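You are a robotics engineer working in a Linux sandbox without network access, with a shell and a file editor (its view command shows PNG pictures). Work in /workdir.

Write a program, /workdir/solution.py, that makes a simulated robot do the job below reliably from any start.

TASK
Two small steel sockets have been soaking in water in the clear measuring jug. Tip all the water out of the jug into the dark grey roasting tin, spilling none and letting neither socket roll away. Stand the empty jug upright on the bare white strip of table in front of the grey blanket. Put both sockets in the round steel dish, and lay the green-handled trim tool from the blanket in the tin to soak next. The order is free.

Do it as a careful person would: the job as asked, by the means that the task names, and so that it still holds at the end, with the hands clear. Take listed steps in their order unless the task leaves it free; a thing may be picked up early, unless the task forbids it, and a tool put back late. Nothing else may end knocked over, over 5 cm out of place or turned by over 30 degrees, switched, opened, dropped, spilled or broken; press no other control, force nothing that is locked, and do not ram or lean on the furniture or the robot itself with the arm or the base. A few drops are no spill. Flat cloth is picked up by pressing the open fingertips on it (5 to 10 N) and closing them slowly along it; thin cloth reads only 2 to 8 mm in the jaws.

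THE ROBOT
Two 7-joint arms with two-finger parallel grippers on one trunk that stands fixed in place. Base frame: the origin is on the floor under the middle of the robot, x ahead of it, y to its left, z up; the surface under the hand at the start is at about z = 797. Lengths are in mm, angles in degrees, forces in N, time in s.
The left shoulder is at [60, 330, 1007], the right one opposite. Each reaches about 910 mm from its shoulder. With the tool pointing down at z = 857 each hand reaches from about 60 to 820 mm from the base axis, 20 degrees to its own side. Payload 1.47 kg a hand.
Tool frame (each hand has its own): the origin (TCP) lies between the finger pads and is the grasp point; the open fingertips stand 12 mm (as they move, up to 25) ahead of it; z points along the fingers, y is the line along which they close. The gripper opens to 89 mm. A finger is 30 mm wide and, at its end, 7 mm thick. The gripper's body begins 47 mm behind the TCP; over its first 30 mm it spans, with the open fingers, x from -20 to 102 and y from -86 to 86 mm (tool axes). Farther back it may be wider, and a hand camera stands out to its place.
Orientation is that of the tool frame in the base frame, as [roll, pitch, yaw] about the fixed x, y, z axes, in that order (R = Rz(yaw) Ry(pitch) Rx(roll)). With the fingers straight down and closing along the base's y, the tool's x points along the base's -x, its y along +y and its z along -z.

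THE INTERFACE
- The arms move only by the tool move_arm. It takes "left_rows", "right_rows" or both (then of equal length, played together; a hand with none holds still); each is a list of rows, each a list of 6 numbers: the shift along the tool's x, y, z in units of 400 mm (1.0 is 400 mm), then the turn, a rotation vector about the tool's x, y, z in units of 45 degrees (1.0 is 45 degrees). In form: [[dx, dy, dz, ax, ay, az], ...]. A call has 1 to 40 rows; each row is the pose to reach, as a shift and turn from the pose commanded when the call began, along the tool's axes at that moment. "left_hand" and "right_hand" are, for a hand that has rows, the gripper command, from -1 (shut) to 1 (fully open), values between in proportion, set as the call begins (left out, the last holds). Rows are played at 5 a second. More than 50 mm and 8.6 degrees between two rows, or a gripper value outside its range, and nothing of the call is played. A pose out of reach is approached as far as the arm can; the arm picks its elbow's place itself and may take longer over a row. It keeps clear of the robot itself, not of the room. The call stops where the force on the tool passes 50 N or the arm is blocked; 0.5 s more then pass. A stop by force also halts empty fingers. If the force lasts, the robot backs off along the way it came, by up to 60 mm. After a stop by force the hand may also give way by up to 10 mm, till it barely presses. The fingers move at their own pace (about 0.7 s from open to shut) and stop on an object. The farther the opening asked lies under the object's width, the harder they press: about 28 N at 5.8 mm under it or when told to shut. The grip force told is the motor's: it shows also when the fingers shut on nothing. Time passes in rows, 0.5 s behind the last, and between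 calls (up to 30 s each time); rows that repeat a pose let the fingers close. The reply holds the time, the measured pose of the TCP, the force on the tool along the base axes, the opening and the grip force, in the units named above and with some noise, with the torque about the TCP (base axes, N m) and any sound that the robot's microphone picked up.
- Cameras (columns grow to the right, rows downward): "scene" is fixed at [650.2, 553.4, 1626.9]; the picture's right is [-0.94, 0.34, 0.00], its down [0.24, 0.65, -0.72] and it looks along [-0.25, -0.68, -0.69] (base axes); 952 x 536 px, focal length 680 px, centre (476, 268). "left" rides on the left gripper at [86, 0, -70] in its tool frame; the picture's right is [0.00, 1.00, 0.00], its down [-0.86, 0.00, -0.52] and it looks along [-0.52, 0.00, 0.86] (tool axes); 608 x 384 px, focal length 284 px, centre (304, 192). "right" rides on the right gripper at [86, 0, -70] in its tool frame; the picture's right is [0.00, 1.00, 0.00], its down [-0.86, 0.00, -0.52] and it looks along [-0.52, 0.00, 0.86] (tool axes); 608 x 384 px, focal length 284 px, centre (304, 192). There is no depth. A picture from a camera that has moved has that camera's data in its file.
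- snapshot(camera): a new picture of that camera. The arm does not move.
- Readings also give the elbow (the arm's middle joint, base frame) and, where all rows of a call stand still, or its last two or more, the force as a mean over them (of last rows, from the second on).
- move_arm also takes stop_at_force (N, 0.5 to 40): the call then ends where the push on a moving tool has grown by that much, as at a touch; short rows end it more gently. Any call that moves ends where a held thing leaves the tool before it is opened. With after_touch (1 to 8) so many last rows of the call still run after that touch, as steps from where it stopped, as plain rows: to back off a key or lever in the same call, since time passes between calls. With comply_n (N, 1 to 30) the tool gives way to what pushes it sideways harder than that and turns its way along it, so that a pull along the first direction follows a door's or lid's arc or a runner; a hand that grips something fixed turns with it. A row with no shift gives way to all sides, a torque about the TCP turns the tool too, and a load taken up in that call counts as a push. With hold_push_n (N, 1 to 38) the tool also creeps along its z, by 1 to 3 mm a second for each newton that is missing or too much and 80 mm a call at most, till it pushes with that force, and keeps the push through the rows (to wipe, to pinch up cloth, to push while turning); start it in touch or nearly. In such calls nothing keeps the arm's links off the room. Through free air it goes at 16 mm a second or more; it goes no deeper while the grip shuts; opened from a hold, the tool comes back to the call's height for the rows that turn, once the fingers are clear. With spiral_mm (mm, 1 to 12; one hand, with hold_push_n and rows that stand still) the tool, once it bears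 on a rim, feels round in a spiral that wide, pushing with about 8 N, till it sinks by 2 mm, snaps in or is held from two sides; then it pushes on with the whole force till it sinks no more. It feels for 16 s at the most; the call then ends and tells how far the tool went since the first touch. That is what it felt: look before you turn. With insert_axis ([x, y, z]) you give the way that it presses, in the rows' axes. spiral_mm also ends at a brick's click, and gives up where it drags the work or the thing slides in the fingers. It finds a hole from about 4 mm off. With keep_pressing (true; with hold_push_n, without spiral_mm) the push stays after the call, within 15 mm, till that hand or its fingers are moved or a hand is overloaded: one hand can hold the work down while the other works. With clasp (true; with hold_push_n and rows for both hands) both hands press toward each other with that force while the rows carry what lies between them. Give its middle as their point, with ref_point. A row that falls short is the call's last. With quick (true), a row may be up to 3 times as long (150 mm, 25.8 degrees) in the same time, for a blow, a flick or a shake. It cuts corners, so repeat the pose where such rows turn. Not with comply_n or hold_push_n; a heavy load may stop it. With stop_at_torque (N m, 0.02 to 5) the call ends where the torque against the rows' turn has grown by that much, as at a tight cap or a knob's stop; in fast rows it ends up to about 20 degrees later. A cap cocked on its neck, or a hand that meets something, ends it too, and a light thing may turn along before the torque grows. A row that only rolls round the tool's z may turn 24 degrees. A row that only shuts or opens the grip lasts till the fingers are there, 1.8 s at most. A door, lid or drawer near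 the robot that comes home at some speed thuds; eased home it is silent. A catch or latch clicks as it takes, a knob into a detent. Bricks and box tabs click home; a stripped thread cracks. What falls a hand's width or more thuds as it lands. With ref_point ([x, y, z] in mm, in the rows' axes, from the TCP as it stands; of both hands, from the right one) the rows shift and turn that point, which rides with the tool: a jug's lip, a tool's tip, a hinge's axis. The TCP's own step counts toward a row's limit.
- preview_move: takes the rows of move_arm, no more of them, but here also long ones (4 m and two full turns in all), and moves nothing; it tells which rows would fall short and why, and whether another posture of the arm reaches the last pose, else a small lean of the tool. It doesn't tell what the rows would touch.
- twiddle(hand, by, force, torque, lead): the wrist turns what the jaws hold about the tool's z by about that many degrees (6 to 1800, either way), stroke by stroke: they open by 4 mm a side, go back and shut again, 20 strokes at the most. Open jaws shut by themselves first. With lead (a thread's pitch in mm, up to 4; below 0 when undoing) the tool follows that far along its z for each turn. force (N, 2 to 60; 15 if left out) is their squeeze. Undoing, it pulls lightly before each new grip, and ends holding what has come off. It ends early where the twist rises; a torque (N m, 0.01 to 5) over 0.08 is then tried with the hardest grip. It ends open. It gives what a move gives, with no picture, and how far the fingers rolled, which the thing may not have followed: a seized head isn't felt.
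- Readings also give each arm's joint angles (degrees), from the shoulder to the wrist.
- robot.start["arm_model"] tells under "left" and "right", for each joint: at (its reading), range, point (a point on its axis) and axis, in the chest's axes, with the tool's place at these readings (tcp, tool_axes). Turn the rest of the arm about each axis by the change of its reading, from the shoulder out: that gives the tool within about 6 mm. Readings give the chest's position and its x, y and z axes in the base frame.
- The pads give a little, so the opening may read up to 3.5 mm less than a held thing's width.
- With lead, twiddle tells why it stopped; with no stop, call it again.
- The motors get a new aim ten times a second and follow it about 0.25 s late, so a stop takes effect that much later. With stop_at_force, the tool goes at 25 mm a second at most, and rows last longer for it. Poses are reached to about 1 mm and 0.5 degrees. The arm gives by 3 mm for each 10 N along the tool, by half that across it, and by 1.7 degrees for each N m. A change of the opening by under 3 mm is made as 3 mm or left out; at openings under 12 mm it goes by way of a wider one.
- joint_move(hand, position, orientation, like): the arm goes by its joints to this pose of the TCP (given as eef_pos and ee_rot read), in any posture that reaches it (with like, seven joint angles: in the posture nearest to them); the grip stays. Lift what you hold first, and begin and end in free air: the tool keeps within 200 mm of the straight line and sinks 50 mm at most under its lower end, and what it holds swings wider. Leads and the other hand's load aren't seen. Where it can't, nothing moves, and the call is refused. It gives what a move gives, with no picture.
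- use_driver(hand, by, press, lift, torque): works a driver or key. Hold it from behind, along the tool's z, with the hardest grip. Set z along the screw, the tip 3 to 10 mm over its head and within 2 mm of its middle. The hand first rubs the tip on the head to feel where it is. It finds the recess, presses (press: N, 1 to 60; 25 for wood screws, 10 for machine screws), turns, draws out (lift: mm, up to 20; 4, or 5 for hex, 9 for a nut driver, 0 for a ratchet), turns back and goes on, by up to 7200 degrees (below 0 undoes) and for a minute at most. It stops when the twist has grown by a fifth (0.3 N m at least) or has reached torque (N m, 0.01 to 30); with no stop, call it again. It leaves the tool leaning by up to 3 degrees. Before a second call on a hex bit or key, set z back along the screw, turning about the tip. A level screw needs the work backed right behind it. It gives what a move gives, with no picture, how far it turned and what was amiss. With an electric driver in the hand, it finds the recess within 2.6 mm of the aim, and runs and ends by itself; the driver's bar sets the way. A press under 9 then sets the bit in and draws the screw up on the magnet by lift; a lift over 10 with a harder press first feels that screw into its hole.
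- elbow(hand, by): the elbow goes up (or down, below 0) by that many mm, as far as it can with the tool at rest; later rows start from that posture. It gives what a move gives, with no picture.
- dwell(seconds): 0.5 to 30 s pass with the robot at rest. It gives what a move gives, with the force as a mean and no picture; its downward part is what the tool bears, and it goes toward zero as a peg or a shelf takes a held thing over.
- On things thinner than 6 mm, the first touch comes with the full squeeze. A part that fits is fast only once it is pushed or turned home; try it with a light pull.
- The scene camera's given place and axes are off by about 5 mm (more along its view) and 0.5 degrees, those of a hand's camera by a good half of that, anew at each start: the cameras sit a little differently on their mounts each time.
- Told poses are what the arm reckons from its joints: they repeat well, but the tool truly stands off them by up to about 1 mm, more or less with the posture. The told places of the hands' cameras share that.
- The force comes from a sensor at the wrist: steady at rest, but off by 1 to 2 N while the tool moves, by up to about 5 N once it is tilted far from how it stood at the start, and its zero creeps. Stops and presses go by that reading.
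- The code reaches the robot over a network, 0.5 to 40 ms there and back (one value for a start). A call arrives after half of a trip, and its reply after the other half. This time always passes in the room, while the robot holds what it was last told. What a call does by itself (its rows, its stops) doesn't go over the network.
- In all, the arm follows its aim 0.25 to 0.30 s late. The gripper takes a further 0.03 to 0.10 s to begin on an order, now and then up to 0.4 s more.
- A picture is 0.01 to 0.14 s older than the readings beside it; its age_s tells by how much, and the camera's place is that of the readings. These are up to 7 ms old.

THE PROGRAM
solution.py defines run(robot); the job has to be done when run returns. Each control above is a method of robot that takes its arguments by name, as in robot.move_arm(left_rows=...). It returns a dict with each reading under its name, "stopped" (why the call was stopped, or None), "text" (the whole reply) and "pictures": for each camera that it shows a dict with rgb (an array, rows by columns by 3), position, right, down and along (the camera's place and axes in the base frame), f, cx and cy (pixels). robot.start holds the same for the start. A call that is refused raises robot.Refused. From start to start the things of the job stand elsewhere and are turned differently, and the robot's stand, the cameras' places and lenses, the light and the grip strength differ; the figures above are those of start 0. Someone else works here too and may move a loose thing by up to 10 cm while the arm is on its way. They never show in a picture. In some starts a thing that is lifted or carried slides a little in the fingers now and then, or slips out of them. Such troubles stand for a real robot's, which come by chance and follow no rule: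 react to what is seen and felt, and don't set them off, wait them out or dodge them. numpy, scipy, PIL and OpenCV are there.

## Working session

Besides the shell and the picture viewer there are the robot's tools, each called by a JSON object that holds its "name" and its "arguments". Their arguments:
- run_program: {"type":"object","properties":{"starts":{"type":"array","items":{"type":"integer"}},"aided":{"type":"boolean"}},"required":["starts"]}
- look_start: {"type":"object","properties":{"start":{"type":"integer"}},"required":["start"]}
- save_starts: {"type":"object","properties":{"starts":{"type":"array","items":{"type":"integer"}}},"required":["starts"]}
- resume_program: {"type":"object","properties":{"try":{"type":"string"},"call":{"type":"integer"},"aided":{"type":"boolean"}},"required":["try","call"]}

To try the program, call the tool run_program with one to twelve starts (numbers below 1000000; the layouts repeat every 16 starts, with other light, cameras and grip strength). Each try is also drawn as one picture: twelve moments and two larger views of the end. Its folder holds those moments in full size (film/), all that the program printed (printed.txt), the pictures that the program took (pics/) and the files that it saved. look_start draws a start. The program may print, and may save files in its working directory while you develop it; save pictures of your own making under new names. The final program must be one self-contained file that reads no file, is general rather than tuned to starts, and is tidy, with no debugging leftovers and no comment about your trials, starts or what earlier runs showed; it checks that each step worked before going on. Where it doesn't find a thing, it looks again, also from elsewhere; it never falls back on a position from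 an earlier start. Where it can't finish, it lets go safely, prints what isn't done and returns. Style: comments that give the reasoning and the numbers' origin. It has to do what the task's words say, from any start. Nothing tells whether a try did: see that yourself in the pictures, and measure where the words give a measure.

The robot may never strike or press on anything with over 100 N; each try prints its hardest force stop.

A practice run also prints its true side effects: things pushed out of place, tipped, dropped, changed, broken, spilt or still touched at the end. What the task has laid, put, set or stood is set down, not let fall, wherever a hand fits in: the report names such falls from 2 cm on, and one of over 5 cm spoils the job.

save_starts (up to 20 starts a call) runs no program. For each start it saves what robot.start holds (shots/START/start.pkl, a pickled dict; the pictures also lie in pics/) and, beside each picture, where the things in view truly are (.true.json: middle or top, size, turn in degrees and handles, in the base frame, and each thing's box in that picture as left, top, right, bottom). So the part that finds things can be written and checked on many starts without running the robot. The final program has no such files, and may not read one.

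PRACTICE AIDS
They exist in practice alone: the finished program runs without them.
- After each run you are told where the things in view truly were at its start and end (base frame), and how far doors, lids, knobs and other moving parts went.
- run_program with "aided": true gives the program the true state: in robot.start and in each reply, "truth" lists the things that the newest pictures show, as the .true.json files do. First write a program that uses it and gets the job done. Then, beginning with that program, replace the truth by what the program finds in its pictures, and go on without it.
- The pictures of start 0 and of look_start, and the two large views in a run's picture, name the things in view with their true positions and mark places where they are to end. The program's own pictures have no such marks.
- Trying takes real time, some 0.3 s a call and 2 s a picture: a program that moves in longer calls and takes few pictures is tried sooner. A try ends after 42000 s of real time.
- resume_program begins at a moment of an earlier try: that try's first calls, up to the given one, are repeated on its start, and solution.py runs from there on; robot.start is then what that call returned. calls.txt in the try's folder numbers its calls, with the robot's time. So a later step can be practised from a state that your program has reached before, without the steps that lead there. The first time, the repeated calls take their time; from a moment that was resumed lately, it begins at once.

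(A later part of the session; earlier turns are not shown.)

```bash
cd /workdir; ls; ls dev; cat dev/p1_base.py
```

```text
dev
pics
runs
shots
solution.py
start0
a.png
common.py
e1.py
e2.py
e3.py
e4.py
g0.png
g1.png
g2.png
g3.png
h0.png
k1.py
k2.py
k3.py
k4.py
kin.py
lib0.py
p1_base.py
p2_view.py
show.py
t_aided.py
z0.png
"""Empty the jug into the tin, stand it on the strip, move the sockets to the dish, lay the trim tool in the tin.

Lengths are in mm and angles in degrees, in the robot's base frame unless a comment says otherwise.
A pose is a pair (position, rotation matrix). The place of a thing on the table is (x, y, heading).
"""
import cv2
import numpy as np
from scipy import ndimage
from scipy.optimize import minimize
from scipy.spatial.transform import Rotation

X, Y, Z = np.eye(3)
TABLE = 797.0                 # height of the table top, from the robot's data sheet
OPEN = 89.0                   # the gripper's full opening
LOW = TABLE + 105             # TCP height at which the fingertips pass 30 mm over the tin and the dish
TRAVEL = TABLE + 200          # TCP height at which the fingertips pass 30 mm over the jug, the tallest thing in reach


class Trouble(Exception):
    """A step did not work out; the text says what was seen or felt."""


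# ---------------------------------------------------------------------------------------------- geometry

def unit(v):
    return np.asarray(v, float) / np.linalg.norm(v)


def turn(axis, degrees):
    return Rotation.from_rotvec(unit(axis) * np.radians(degrees)).as_matrix()


def heading(degrees):
    return np.array([np.cos(np.radians(degrees)), np.sin(np.radians(degrees)), 0.0])


def bearing(v):
    return np.degrees(np.arctan2(v[1], v[0]))


def wrap(degrees, period=360):
    return (degrees + period / 2) % period - period / 2


def at(place, z):
    return np.array([place[0], place[1], z], float)


def gap(a, b):
    """Distance in plan view."""
    return float(np.hypot(a[0] - b[0], a[1] - b[1]))


def angle_between(a, b):
    return np.degrees(Rotation.from_matrix(a.T @ b).magnitude())


def hand_down(camera_side):
    """Fingers straight down, with the tool's x (the side its camera rides on) toward this heading."""
    x = heading(camera_side)
    return np.column_stack([x, np.cross(-Z, x), -Z])


def raised(pose, by):
    return pose[0] + Z * by, pose[1]


def route(poses, step=35.0, degrees=7.0):
    """Poses along straight lines through the given ones (without the first), close enough to be played as rows."""
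    out = []
    for (p0, r0), (p1, r1) in zip(poses, poses[1:]):
        spin = Rotation.from_matrix(r0.T @ r1).as_rotvec()
        n = int(np.ceil(max(np.linalg.norm(p1 - p0) / step, np.degrees(np.linalg.norm(spin)) / degrees, 1e-3)))
        out += [(p0 + (p1 - p0) * k / n, r0 @ Rotation.from_rotvec(spin * k / n).as_matrix()) for k in range(1, n + 1)]
    return out


def box_distance(u, v, half, corner):
    """Signed distance to a rectangle with round corners, below zero inside."""
    du, dv = np.abs(u) - half[0] + corner, np.abs(v) - half[1] + corner
    return np.hypot(np.maximum(du, 0), np.maximum(dv, 0)) + np.minimum(np.maximum(du, dv), 0) - corner


def local(place, points):
    """Plan coordinates of points along and across a thing's heading."""
    d = np.asarray(points)[..., :2] - np.asarray(place)[:2]
    return d @ heading(place[2])[:2], d @ heading(place[2] + 90)[:2]


def beside(place, along, across, z):
    return at(place, z) + along * heading(place[2]) + across * heading(place[2] + 90)


# ---------------------------------------------------------------------------------------------- the arms

class Kinematics:
    """One arm's model. The controller follows rows with the least joint motion, so least-squares steps foretell
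    its postures. All methods work on a stack of postures at once."""

    def __init__(self, start, hand):
        model = start["arm_model"][hand]
        axes, origin = np.array(start["chest axes"]).T, np.array(start["chest position"])
        self.zero = np.array(model["at"])
        self.low, self.high = np.array(model["range"]).T
        self.points = np.array(model["point"]) @ axes.T + origin
        self.axes = np.array([unit(axes @ a) for a in model["axis"]])
        self.cross = [np.cross(np.eye(3), a) for a in self.axes]
        self.tcp = axes @ model["tcp"] + origin
        self.tool = Rotation.from_matrix(axes @ np.array(model["tool_axes"]).T).as_matrix()
        self.shoulder = self.points[0]

    def forward(self, q):
        """TCP, tool axes, and a point and the direction of each joint's axis."""
        rot, shift = np.tile(np.eye(3), (len(q), 1, 1)), np.zeros((len(q), 3))
        points, axes = np.empty((2, len(q), 7, 3))
        a = np.radians(q - self.zero)[:, :, None, None]
        for i, k in enumerate(self.cross):
            points[:, i], axes[:, i] = rot @ self.points[i] + shift, rot @ self.axes[i]
            rot = rot @ (np.eye(3) + np.sin(a[:, i]) * k + (1 - np.cos(a[:, i])) * (k @ k))
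            shift = points[:, i] - rot @ self.points[i]
        return rot @ self.tcp + shift, rot @ self.tool, points, axes

    def solve(self, q, pose, steps):
        """Postures moved toward the pose, and the error left (mm; a radian counts as the hand's length, 250 mm)."""
        for _ in range(steps):
            tcp, tool, points, axes = self.forward(q)
            spin = Rotation.from_matrix(pose[1] @ tool.transpose(0, 2, 1)).as_rotvec()
            error = np.hstack([(pose[0] - tcp) / 250, spin])
            jt = np.concatenate([np.cross(axes, tcp[:, None] - points) / 250, axes], 2)
            dq = np.degrees(jt @ np.linalg.solve(jt.transpose(0, 2, 1) @ jt + 1e-3 * np.eye(6), error[..., None]))[..., 0]
            q = np.clip(q + dq * 25 / np.maximum(np.abs(dq).max(1, keepdims=True), 25), self.low, self.high)
        return q, 250 * np.linalg.norm(error, axis=1)

    def room(self, q):
        """The least room a posture leaves: degrees to a joint's end or a straight elbow, mm to the table, the
        arms' bases and the mast. Balls of the links' measured thickness stand for the arm."""
        tcp, tool, points, _ = self.forward(q)
        room = np.minimum(np.minimum(q - self.low, self.high - q).min(1), q[:, 3] - 22)
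        elbow, wrist, back = points[:, 3], points[:, 4], -tool[:, :, 2]
        balls = np.stack([elbow, (elbow + wrist) / 2, wrist, tcp + 250 * back, tcp + 170 * back], 1)
        radius = np.array([70, 60, 56, 45, 45])
        room = np.minimum(room, (balls[..., 2] - radius - TABLE).min(1))
        x, y, z = self.shoulder
        for post, top, thick, first in (((x, y), z + 50, 70, 2), ((x, -y), z + 300, 110, 0), ((-118, 0), 3000, 30, 0)):
            d = np.hypot(np.linalg.norm(balls[..., :2] - post, axis=2), np.maximum(balls[..., 2] - top, 0))
            room = np.minimum(room, (d - radius - thick)[:, first:].min(1))
        return room

    def follow(self, q, poses):
        """The least room on the way through the poses; far below zero where the arm can't follow."""
        least = np.full(len(q), 99.0)
        for pose in poses:
            new, error = self.solve(q, pose, 4)
            # A joint that has to jump between two rows is passing a singular posture.
            least = np.minimum(least, np.minimum(self.room(new), 60 - 2 * np.abs(new - q).max(1)))
            least[error > 2] = -99
            q = new
            if least.max() < -50:
                break
        return least

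    def postures(self, pose):
        """Postures at this pose with the arm leaning toward it, the elbow swung to either side by various amounts."""
        toward = self.axes[0, 2] * bearing(pose[0] - self.shoulder)
        seeds = [[toward - 0.7 * swing, lean, swing, 90, 0, 70, roll]
                 for swing in range(-90, 91, 15) for lean in (15, 45) for roll in (-110, 0, 110)]
        q, error = self.solve(np.clip(seeds, self.low, self.high), pose, 30)
        return q[(error < 1) & (q[:, 5] > 0)]


class Arm:
    """Moves one hand and keeps its newest readings."""
    ROOM = 4          # a way with less room than this (mm or degrees) is not taken
    AMPLE = 15        # with this much there is no reason to look for a better posture

    def __init__(self, rig, hand):
        self.rig, self.hand = rig, hand
        self.kin = Kinematics(rig.robot.start, hand)
        self.side = 1 if hand == "left" else -1
        self.parked = False

    def reading(self, name):
        return np.array(self.rig.last[f"{self.hand}_{name}"], float)

    @property
    def pose(self):
        return self.reading("eef_pos"), Rotation.from_euler("xyz", self.reading("ee_rot"), degrees=True).as_matrix()

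    @property
    def width(self):
        return float(self.reading("width"))

    def play(self, poses, opening=None, **options):
        """Plays the poses as rows, five a second. Returns why the robot stopped, or None."""
        if opening is not None:
            options[f"{self.hand}_hand"] = float(np.clip(2 * opening / OPEN - 1, -1, 1))
        for i in range(0, len(poses), 40):
            p0, r0 = self.pose
            rows = [[*(r0.T @ (p - p0) / 400).tolist(), *(Rotation.from_matrix(r0.T @ r).as_rotvec(degrees=True) / 45).tolist()]
                    for p, r in poses[i:i + 40]]
            stopped = self.rig.call("move_arm", **{f"{self.hand}_rows": rows}, **options)["stopped"]
            if stopped:
                return stopped
        return None

    def move(self, *poses, step=35.0, degrees=7.0, opening=None):
        """Goes through the poses in free air and checks that it got there. The last row is repeated to settle."""
        stopped = self.play(route([self.pose, *poses], step, degrees) + [poses[-1]], opening)
        if stopped:
            raise Trouble(stopped)
        if np.linalg.norm(self.pose[0] - poses[-1][0]) > 8 or angle_between(self.pose[1], poses[-1][1]) > 4:
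            raise Trouble(f"the {self.hand} hand fell short of its aim")

    def feel(self, pose, force, step=4.0):
        """Creeps toward the pose. Returns whether it met something on the way."""
        return bool(self.play(route([self.pose, pose], step), stop_at_force=force))

    def grip(self, opening):
        self.play([self.pose] * 4, opening)
        return self.width

    def weight(self):
        """The upward force on the tool, as a mean at rest."""
        self.rig.call("dwell", seconds=0.8)
        return self.reading("contact_force")[2]

    def room_from_here(self, poses):
        return self.kin.follow(self.reading("joint angles")[None], route([self.pose, *poses], 40, 10))[0]

    def best_posture(self, poses):
        """The posture at the first pose that leaves most room along all of them: (room, joint angles)."""
        q = self.kin.postures(poses[0])
        if not len(q):
            return -99, None
        room = np.minimum(self.kin.follow(q, route(poses, 40, 10)), self.kin.room(q))
        # Among postures with ample room, the one with the elbow most nearly on top keeps furthest from the table.
        best = np.argmax(np.minimum(room, self.AMPLE + 10) - 0.05 * np.abs(q[:, 2]))
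        return room[best], q[best]

    def rise(self, height=TRAVEL):
        """Goes up to this height, drawing in toward the shoulder where the arm is too stretched for that."""
        p, r = self.pose
        if p[2] < height - 2:
            inward = unit(at(self.kin.shoulder - p, 0))
            ways = [[(at(p, max(p[2], LOW)), r), (at(p + inward * by, height), r)] for by in (0, 40, 80, 120, -40)]
            self.move(*max(ways, key=lambda way: min(self.room_from_here(way), self.ROOM)))

    def go(self, pose, then=(), opening=None):
        """Brings the empty hand to the pose over the things on the table, in a posture fit for the poses after it."""
        self.rig.clear_for(self)
        p, r = self.pose
        way = [pose]
        if gap(p, pose[0]) > 30 or angle_between(r, pose[1]) > 15:
            self.rise()
            way = [raised(pose, max(TRAVEL - pose[0][2], 0)), pose]
        room = self.room_from_here([*way, *then])
        if room < self.AMPLE:
            best, q = self.best_posture([*way, *then])
            if max(best, room) < self.ROOM:
                raise Trouble(f"the {self.hand} arm has no room for the way ahead")
            if best > room + 5 or room < self.ROOM:
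                self.rise(TRAVEL + 50)
                self.swing(way[0], q)
        self.move(*way, opening=opening)

    def swing(self, pose, q):
        """Changes posture by the joints. The tool may dip 50 mm on the way, so both ends lie that much over TRAVEL."""
        high = raised(pose, max(TRAVEL + 50 - pose[0][2], 0))
        q, error = self.kin.solve(q[None], high, 20)
        if error[0] > 1:
            q, high = self.kin.solve(q, pose, 20)[0], pose
        reply = self.rig.call("joint_move", hand=self.hand, position=high[0].tolist(), like=q[0].tolist(),
                              orientation=Rotation.from_matrix(high[1]).as_euler("xyz", degrees=True).tolist())
        if reply["stopped"]:
            raise Trouble(reply["stopped"])

    def park(self):
        """Draws the hand up and out to its own side, beyond the other arm's reach."""
        if not self.parked:
            self.rise()
            pose = self.kin.shoulder + [250, 230 * self.side, 170], hand_down(0)
            level = pose[0], hand_down(bearing(self.pose[1][:, 0]))
            if self.room_from_here([level]) > self.ROOM:
                self.move(level)
            else:
                self.rise(TRAVEL + 50)
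                self.swing(pose, self.best_posture([pose])[1])
            self.parked = True

    def picture(self):
        return View(self.rig.call("snapshot", camera=self.hand)["pictures"][self.hand], self.pose, self.width)


class Rig:
    """The robot with its two arms, of which only one is over the table at a time."""

    def __init__(self, robot):
        self.robot, self.last = robot, robot.start
        self.right, self.left = Arm(self, "right"), Arm(self, "left")

    def call(self, name, **arguments):
        try:
            self.last = {**self.last, **getattr(self.robot, name)(**arguments)}
        except self.robot.Refused as refusal:
            raise Trouble(f"{name} was refused: {refusal}") from None
        return self.last

    def clear_for(self, arm):
        (self.left if arm is self.right else self.right).park()
        arm.parked = False
```

```bash
cd /workdir/dev; cat p2_view.py; cat t_aided.py; cat common.py; cat show.py
```

```text
# ---------------------------------------------------------------------------------------------- pictures

# The hand camera in the tool's axes, from the data sheet: its place, and its right, down and along as columns.
CAMERA_PLACE = np.array([86.0, 0.0, -70.0])
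CAMERA_AXES = np.column_stack([Y, unit([-0.857, 0, -0.516]), unit([-0.516, 0, 0.857])])


def camera_pose(eye, target, side=0.0):
    """The hand's pose that puts its camera at the eye, aimed at the target, with the top of the picture toward side."""
    along = unit(target - eye)
    right = unit(np.cross(along, heading(side)))
    rot = np.column_stack([right, np.cross(along, right), along]) @ CAMERA_AXES.T
    return eye - rot @ CAMERA_PLACE, rot


class View:
    """A picture with its camera, which can be redrawn as a map of any level plane."""

    def __init__(self, picture, pose=None, width=OPEN):
        self.rgb = np.asarray(picture["rgb"], np.float32)
        self.eye = np.asarray(picture["position"], float)
        self.axes = np.array([picture["right"], picture["down"], picture["along"]], float)
        self.f, self.centre = picture["f"], np.array([picture["cx"], picture["cy"]]) - 0.5
        self.pose, self.width = pose, width
import pickle,builtins
LOG=open('log.txt','w')
def print(*a): builtins.print(*a,file=LOG,flush=True)
JUG_LIP=np.array([70,0,145.]); JUG_GRIP=np.array([-78.5,0,110.])
def jug_points():
    a=np.radians(np.arange(0,360,15))[:,None]; h=np.linspace(0,145,11)[None]
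    r=50+10*h/145+10*np.clip((h-115)/30,0,1)*np.clip(1-np.abs(wrap(np.degrees(a)))/35,0,1)
    return np.stack([r*np.cos(a),r*np.sin(a),h+0*a],-1).reshape(-1,3)
def tin_height(tin,P,slack):
    u,v=local(tin,P); d=box_distance(u,v,(135,89),30)+slack
    return np.clip(847+d*2.0,800,847)
def pour_pose(tin,az,th,ahead,clear):
    rot=turn(heading(az+90),th)@turn(Z,az)
    P=(jug_points()-JUG_LIP)@rot.T+at(tin,0)+heading(az)*ahead
    z=(tin_height(tin,P,8)+clear-P[:,2]).max()
    return at(tin,z)+heading(az)*ahead-rot@JUG_LIP,rot
class Job:
    def __init__(s,robot):
        s.rig=Rig(robot); s.T={}; s.n=0; s.inh={}; s.log=[]
        s.upd(robot.start)
        call=s.rig.call
        def c(name,**k):
            r=call(name,**k); s.upd(r)
            for arm in (s.rig.right,s.rig.left):
                if arm.reading('grip_force')>8:
                    p,Rr=arm.pose
                    c=[t for t in r.get('truth',[]) if any(k in t['name'] for k in (('jug',) if arm.width>44 else ('trim','17','19'))) ]
                    if c:
                        t=min(c,key=lambda t:np.linalg.norm(np.array(t['centre'])-p)); d=Rr.T@(np.array(t['centre'])-p)
                        if 'handles' in t: d=np.r_[d,Rr.T@(np.array(t['handles'][0])-p)]
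                        o=s.inh.get(t['name'])
                        if o is None or np.abs(o-d).max()>2.5: print('  INHAND',r['clock'],t['name'],d.round(),'tilt',t['tilt'],'tcp',p.round(),'w',arm.width); s.inh[t['name']]=d
            ex=[x for x in r['text'].split('\n') if not x.startswith(('left_','right_','clock','chest','left joints','right joints'))]
            if ex and name!='snapshot': print('  text:',r['clock'],[x[:130] for x in ex if 'as much as was asked' not in x] or 'touch')
            return r
        s.rig.call=c
    def upd(s,r):
        for t in r.get('truth',[]) or []:
            o=s.T.get(t['name'])
            if o and 'centre' in t and gap(o['centre'],t['centre'])>6 and any(k in t['name'] for k in ('tin','dish','trim','jug','17','19')) and o['foot_top_z'][0]<803 and t['foot_top_z'][0]<803 and s.rig.right.reading('grip_force')<5 and s.rig.left.reading('grip_force')<5: print('  MOVED',r['clock'],t['name'],o['centre'],t['centre'],o['yaw'],t['yaw'])
            s.T[t['name']]=t
    def shot(s,arm,tag):
        v=arm.picture(); r=s.rig.last
        pickle.dump(dict(pic=r['pictures'][arm.hand],pose=v.pose,width=v.width,T=dict(s.T),seen=[t['name'] for t in r['truth']]),open(f'v{s.n:02d}_{tag}.pkl','wb')); s.n+=1
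    def look(s,arm,eye,tg,tag,side=0):
        eye=np.array(eye,float);tg=np.array(tg,float); s.rig.clear_for(arm)
        C=[camera_pose(eye+X*dx,tg,side+ds) for dx in (0,40,-40,80) for ds in (0,30,-30,60,-60)]
        for i,c in enumerate(C):
            if arm.best_posture([raised(c,max(0,TRAVEL-c[0][2])),c])[0]>10: break
        if i: print('  look',tag,'alt',i)
        arm.go(c,opening=OPEN); s.shot(arm,tag)
    def place(s,n):
        t=s.T[n]; return np.array([*t['centre'][:2],t['yaw']])
    def jug(s):
        p=s.place('measuring jug'); p[2]+=180; p[:2]+=17*heading(p[2])[:2]; return p
    def tin(s):
        p=s.place('roasting tin'); p[2]%=180; return p
def say(arm,tag):
    print(tag,arm.rig.last['clock'],arm.hand,arm.reading('eef_pos'),'F',arm.reading('contact_force'),'T',arm.reading('torque'),'w',arm.width,arm.reading('grip_force'),'q',arm.reading('joint angles').round())
def run(robot):
    import traceback
    try: run2(robot)
    except Exception: print('EXC',traceback.format_exc()[-600:])
def run2(robot):
    j=Job(robot); R=j.rig.right; L=j.rig.left
    j.look(R,(480,-220,1250),(350,-220,TABLE),'tinwide')
    j.look(R,(660,-120,1200),(660,-120,TABLE),'blanket')
    j.look(R,(480,120,1250),(420,180,TABLE),'jugwide')
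    tin=j.tin()
    j.look(R,at(tin,1150)+X*70,at(tin,TABLE)-X*30,'tin')
    spot=np.array([j.T['bare table strip']['top'][0],tin[1]-320,90.])
    j.look(R,at(spot,1200)+X*100,at(spot,TABLE)-X*10,'strip')
    jug=j.jug()
    j.look(R,beside(jug,-25,0,1130),beside(jug,-25,30,TABLE),'jug')
    rg=turn(Y,-3.5)@np.column_stack([-Y,-X,-Z])
    hand=lambda o,r:(o+r@JUG_GRIP,r@rg)
    stand=lambda pl,z:hand(at(pl,TABLE+z),turn(Z,pl[2]))
    def pour(tin):
        az=tin[2]
        return [hand(*pour_pose(tin,az,th,np.interp(th,[88,100],[45,-25]),np.interp(th,[0,35,55,106,118],[75,25,14,12,50]))) for th in (0,20,35,45,55,62,69,76,82,88,94,100,106,112,118)]
    for k in range(3):
        jug=j.jug(); tin=j.tin()
        R.go(stand(jug,70),then=[stand(jug,0),stand(jug,80)]+pour(tin),opening=78); j.shot(R,'jugpre')
        if gap(j.jug(),jug)<3: break
    say(R,'pre'); w0=R.weight()
    print('feel',R.feel(stand(jug,0),6,5)); j.shot(R,'jugat')
    print('width',R.grip(0)); 
    R.move(stand(jug,80),step=15); print('full',w0-R.weight()); say(R,'lift'); j.shot(R,'jugheld'); print('jug tilt',j.T['measuring jug']['tilt'])
    for k in range(3):
        tin=j.tin(); P=pour(tin)
        R.move((P[0][0]+[15,0,40],P[0][1]),step=20,degrees=5); j.shot(R,'prepour')
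        if gap(j.tin(),tin)<3: break
    w1=R.weight()
    print('room',R.room_from_here(P))
    R.move(*P[0:4],step=15,degrees=3); j.shot(R,'tilt45'); print('jug tilt',j.T['measuring jug']['tilt'])
    R.move(*P[4:11],step=10,degrees=1.25); say(R,'th94')
    R.move(*P[11:13],step=10,degrees=.6); say(R,'th106')
    R.move(*P[13:],step=10,degrees=1); say(R,'th118'); j.rig.call('dwell',seconds=2);  print('jug tilt',j.T['measuring jug']['tilt'])
    R.move(*[hand(*pour_pose(tin,tin[2],th,0,50)) for th in (100,80,60,40,20)],P[0],step=25,degrees=6)
    print('poured',R.weight()-w1); j.shot(R,'poured')
    spot[2]=tin[2]
    R.move(stand(spot,100),stand(spot,35),step=25); w2=R.weight()
    print('feel',R.feel(stand(spot,-6),3,2)); say(R,'stood'); R.grip(78); R.move(stand(spot,35));print('empty',R.weight()-w2); R.move(stand(spot,75),step=20)
    j.look(R,beside(spot,-25,0,1130),beside(spot,-25,30,TABLE),'jugend')
    names=['17 mm socket','19 mm socket']
    for i,(a,b) in enumerate(((70,-20),(-70,-20),(0,-90),(0,20))):
        j.look(R,beside(tin,a,b,1050),at(tin,TABLE)-X*30,'wet')
    for n in names: t=j.T[n]; print(n,np.round(local(tin,t['centre'])),t['centre'][2],t['tilt'])
    for i,n in enumerate(names):
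        c=np.array(j.T[n]['centre']); o=np.array(j.T[names[1-i]]['centre']); dish=j.place('steel parts dish')
        j.look(R,at(c,990)+X*20,c,'sock')
        dish=j.place('steel parts dish')
        opts=[]
        for a in range(-90,91,15):
            r=hand_down(a); pts=np.array([c+r[:,1]*y+r[:,0]*x for y in (-31,-23,23,31) for x in (-15,0,15)])
            u,v=local(tin,pts); cl=min(-box_distance(u,v,(120,76),20).max(),np.linalg.norm((pts-o)[:,:2],axis=1).min()-15,12)
            opts.append((cl-abs(a)*.02,a))
        cl,a=max(opts); print('clear',cl,a)
        g=(at(c,828),hand_down(a)); best=[]
        for arm in (R,L):
            for lean in (0,12,24):
                out=bearing(dish-arm.kin.shoulder)
                d=(at(dish,830)+heading(a+90)*0+heading(a)*(20 if i else -20),turn(heading(out-90),lean)@hand_down(a))
                way=[raised(g,170),g,raised(g,80),raised(d,80),d]
                best.append((min(arm.best_posture(way)[0],15)-lean*.2+(arm is R),len(best),arm,way))
        sc,kk,arm,way=max(best); print('sock plan',sc,kk)
        arm.go(raised(g,45),then=way[1:],opening=46); j.shot(arm,'sockpre')
        print('feel',arm.feel(g,5)); print('width',arm.grip(0)); say(arm,'sock')
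        arm.move(way[2],step=20); j.shot(arm,'sockheld'); arm.move(way[3],step=25); j.shot(arm,'overdish')
        if gap(j.place('steel parts dish'),dish)>5:
            sh=at(j.place('steel parts dish')-dish,0); way[3:]=[(p+sh,r) for p,r in way[3:]]; arm.move(way[3])
        arm.move(raised(way[4],30)); print('feel',arm.feel(raised(way[4],-8),3,2)); say(arm,'set'); arm.grip(arm.width+14); arm.move(way[3])
    dish=j.place('steel parts dish')
    j.look(R,at(dish,1080)-unit(at(dish-R.kin.shoulder,0))*60,at(dish,TABLE),'dish',30)
    def tool():
        p=j.place('trim clip tool'); p[2]+=122; return p
    t=tool(); j.look(R,beside(t,-30,0,1060),beside(t,-50,0,TABLE),'tool',t[2])
    for k in range(3):
        t=tool(); tin=j.tin()
        g=(beside(t,-65,0,828),hand_down(t[2])); az=tin[2]-22
        d=(beside([*tin[:2],az],-65,0,828),hand_down(az))
        R.go(raised(g,60),then=[g,raised(g,90),raised(d,90),d],opening=56); j.shot(R,'toolpre')
        if gap(tool(),t)<3: break
    print('feel',R.feel(g,5)); print('width',R.grip(0)); R.move(raised(g,90),step=15); j.shot(R,'toolheld'); R.move(raised(d,90),step=25); j.shot(R,'toolover')
    R.move(raised(d,45)); print('feel',R.feel(raised(d,-8),3,2)); say(R,'laid'); R.grip(52); R.move(raised(d,120))
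    j.look(R,at(tin,1150)+X*70,at(tin,TABLE)-X*30,'tinend'); print(j.T['trim clip tool'],tin)

    return
import json, pickle, numpy as np, cv2, glob, os
def load(s):
    return pickle.load(open(f'/workdir/shots/{s}/start.pkl','rb'))
def truth(s):
    T={}
    for c in ('scene','left','right'):
        for t in json.load(open(f'/workdir/shots/{s}/pics/000_{c}.true.json'))['things']:
            T.setdefault(t['name'],t)
    return T
def save(name,rgb):
    cv2.imwrite(name,cv2.cvtColor(np.ascontiguousarray(rgb),cv2.COLOR_RGB2BGR))
def grid(ims,n):
    ims=list(ims)
    while len(ims)%n: ims.append(np.zeros_like(ims[0]))
    return np.vstack([np.hstack(ims[i:i+n]) for i in range(0,len(ims),n)])
def proj(pic,P):
    d=np.asarray(P,float)-pic['position']; z=d@pic['along']
    return np.stack([pic['cx']+pic['f']*(d@pic['right'])/z,pic['cy']+pic['f']*(d@pic['down'])/z],-1)
def ray(pic,u,v):
    return pic['along']+np.multiply.outer((np.asarray(u)-pic['cx'])/pic['f'],pic['right'])+np.multiply.outer((np.asarray(v)-pic['cy'])/pic['f'],pic['down'])
def onplane(pic,u,v,val,ax=2):
    r=ray(pic,u,v); return pic['position']+r*((val-pic['position'][ax])/r[...,ax])[...,None]
def ortho(pic,o,e1,e2,n1,n2,s):
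    a,b=np.meshgrid(np.arange(n1)*s,np.arange(n2)*s)
    P=np.asarray(o,float)+a[...,None]*np.asarray(e1,float)+b[...,None]*np.asarray(e2,float)
    uv=proj(pic,P).astype(np.float32)
    return cv2.remap(pic['rgb'],uv[...,0]-.5,uv[...,1]-.5,cv2.INTER_CUBIC)
def ticks(im,s,a0,b0,sa=1,sb=1,step=10):
    im=im.copy()
    for k in range(0,int(im.shape[1]*s),step):
        x=int(k/s); cv2.line(im,(x,0),(x,im.shape[0]),(255,255,0),1) if k%50==0 else cv2.line(im,(x,0),(x,12),(255,0,0),1)
        if k%50==0: cv2.putText(im,str(a0+sa*k),(x+2,24),0,.5,(255,0,0),1)
    for k in range(0,int(im.shape[0]*s),step):
        x=int(k/s); cv2.line(im,(0,x),(im.shape[1],x),(255,255,0),1) if k%50==0 else cv2.line(im,(0,x),(12,x),(255,0,0),1)
        if k%50==0: cv2.putText(im,str(b0+sb*k),(14,x+14),0,.5,(255,0,0),1)
    return im
from common import *
import sys
run=sorted(glob.glob(f'../runs/{sys.argv[1]}*'))[0]
fs=[f for f in sorted(glob.glob(run+'/v*.pkl')) if len(sys.argv)<3 or any(f.endswith('_'+t+'.pkl') or os.path.basename(f).startswith(t+'_') for t in sys.argv[2:])]
ims=[]
for f in fs:
    im=pickle.load(open(f,'rb'))['pic']['rgb'].copy(); cv2.putText(im,os.path.basename(f)[:-4],(5,20),0,.7,(255,0,0),2); ims.append(im)
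save('a.png',grid(ims,3))
```

```bash
cd /workdir/dev; ls ../runs; ls ../runs/009_start18; python show.py 009_start18 v00 v01 v02 v03 v04 v05 v06 v07 v08
```

```text
002_start0
003_start0
004_start0
005_start0
006_start16
007_start16
008_start16
008_start18
009_start17
009_start18
009_start19
009_start20
009_start21
009_start22
009_start23
009_start24
calls.txt
film
film.png
log.txt
pics
printed.txt
solution.py
v00_tinwide.pkl
v01_blanket.pkl
v02_jugwide.pkl
v03_tin.pkl
v04_strip.pkl
v05_jug.pkl
v06_jugpre.pkl
v07_jugat.pkl
v08_jugheld.pkl
v09_prepour.pkl
v10_tilt45.pkl
v11_poured.pkl
v12_jugend.pkl
v13_wet.pkl
v14_wet.pkl
v15_wet.pkl
v16_wet.pkl
v17_sock.pkl
v18_sockpre.pkl
v19_sockheld.pkl
v20_overdish.pkl
v21_sock.pkl
v22_sockpre.pkl
v23_sockheld.pkl
v24_overdish.pkl
v25_dish.pkl
v26_tool.pkl
v27_toolpre.pkl
v28_toolheld.pkl
v29_toolover.pkl
v30_tinend.pkl
```

View /workdir/dev/a.png

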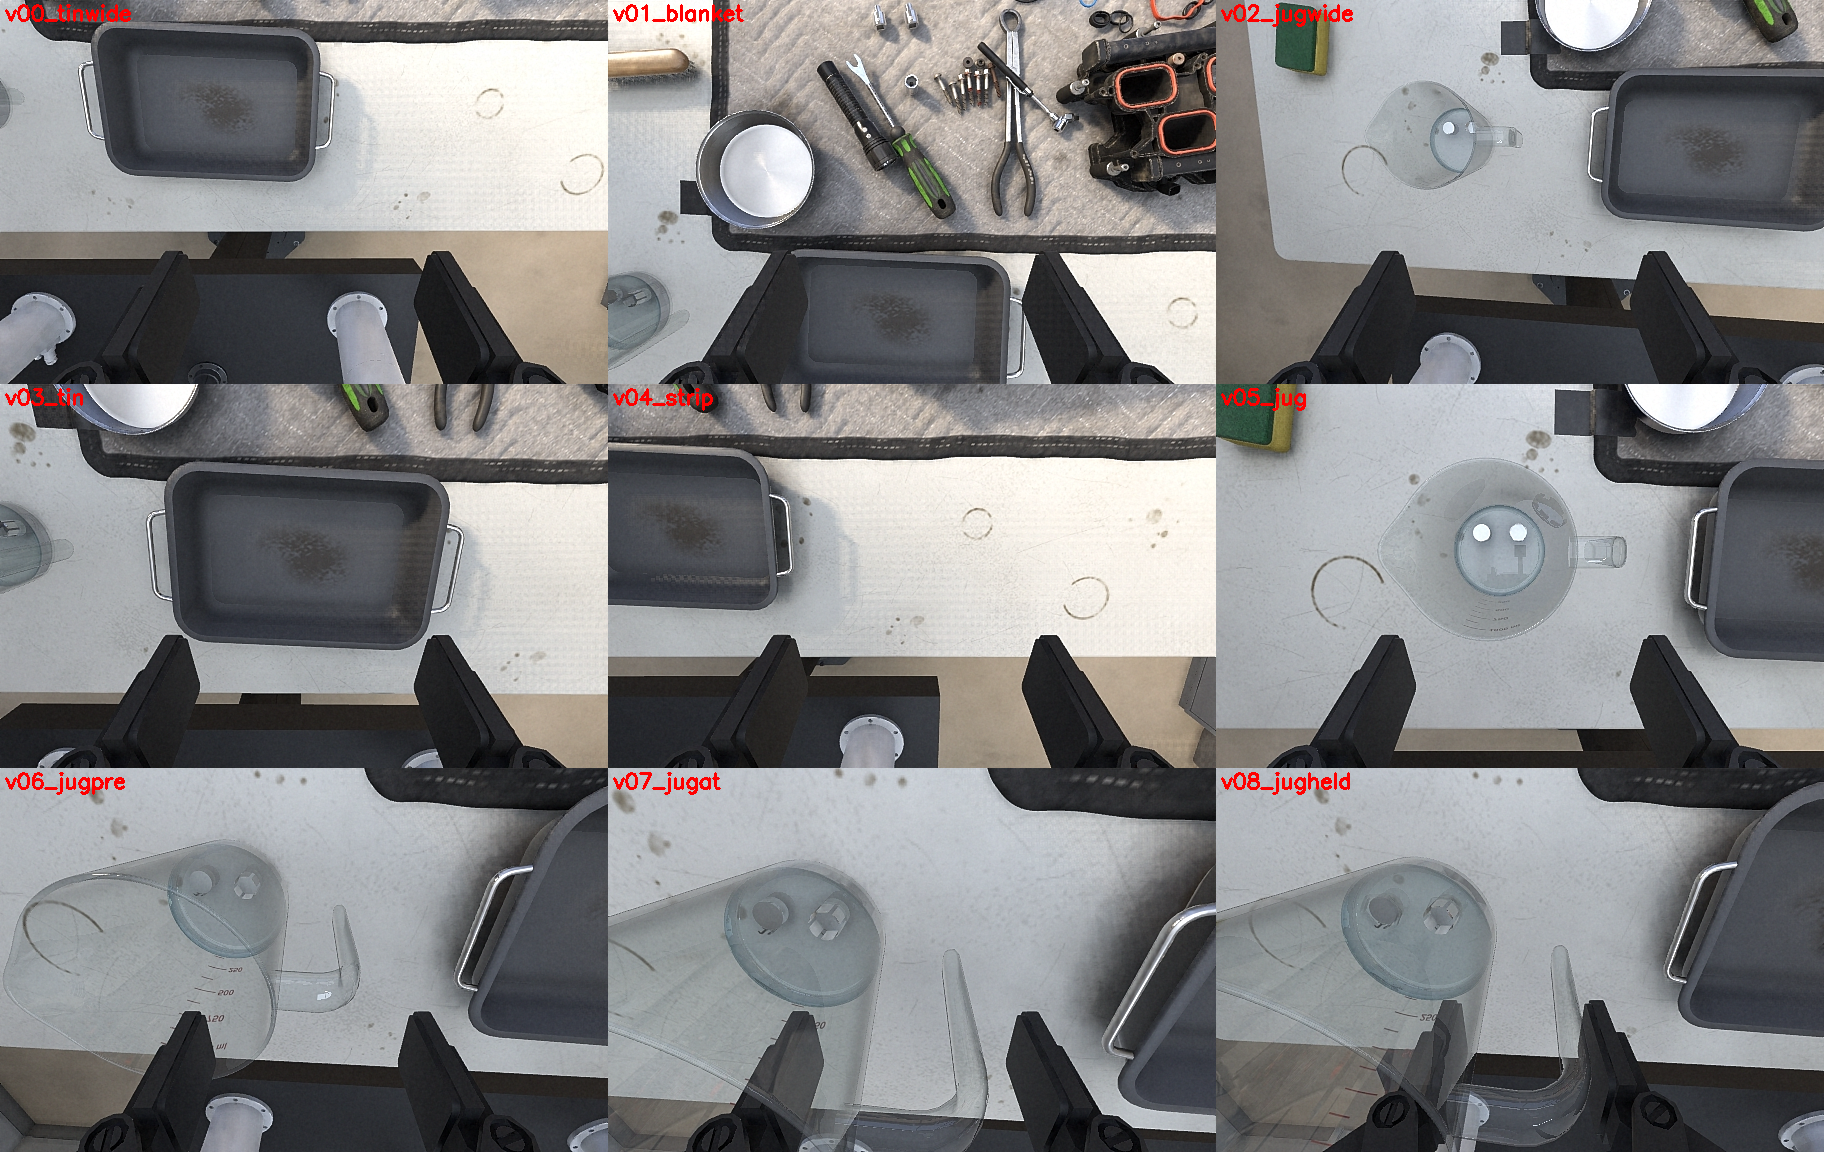

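```bash
cd /workdir/dev; python show.py 009_start18 v09 v10 v11 v12 v13 v14 v15 v16 v17 v18 v19 v20; cp a.png b.png; python show.py 009_start18 v21 v22 v23 v24 v25 v26 v27 v28 v29 v30
```

```text
(no output)
```

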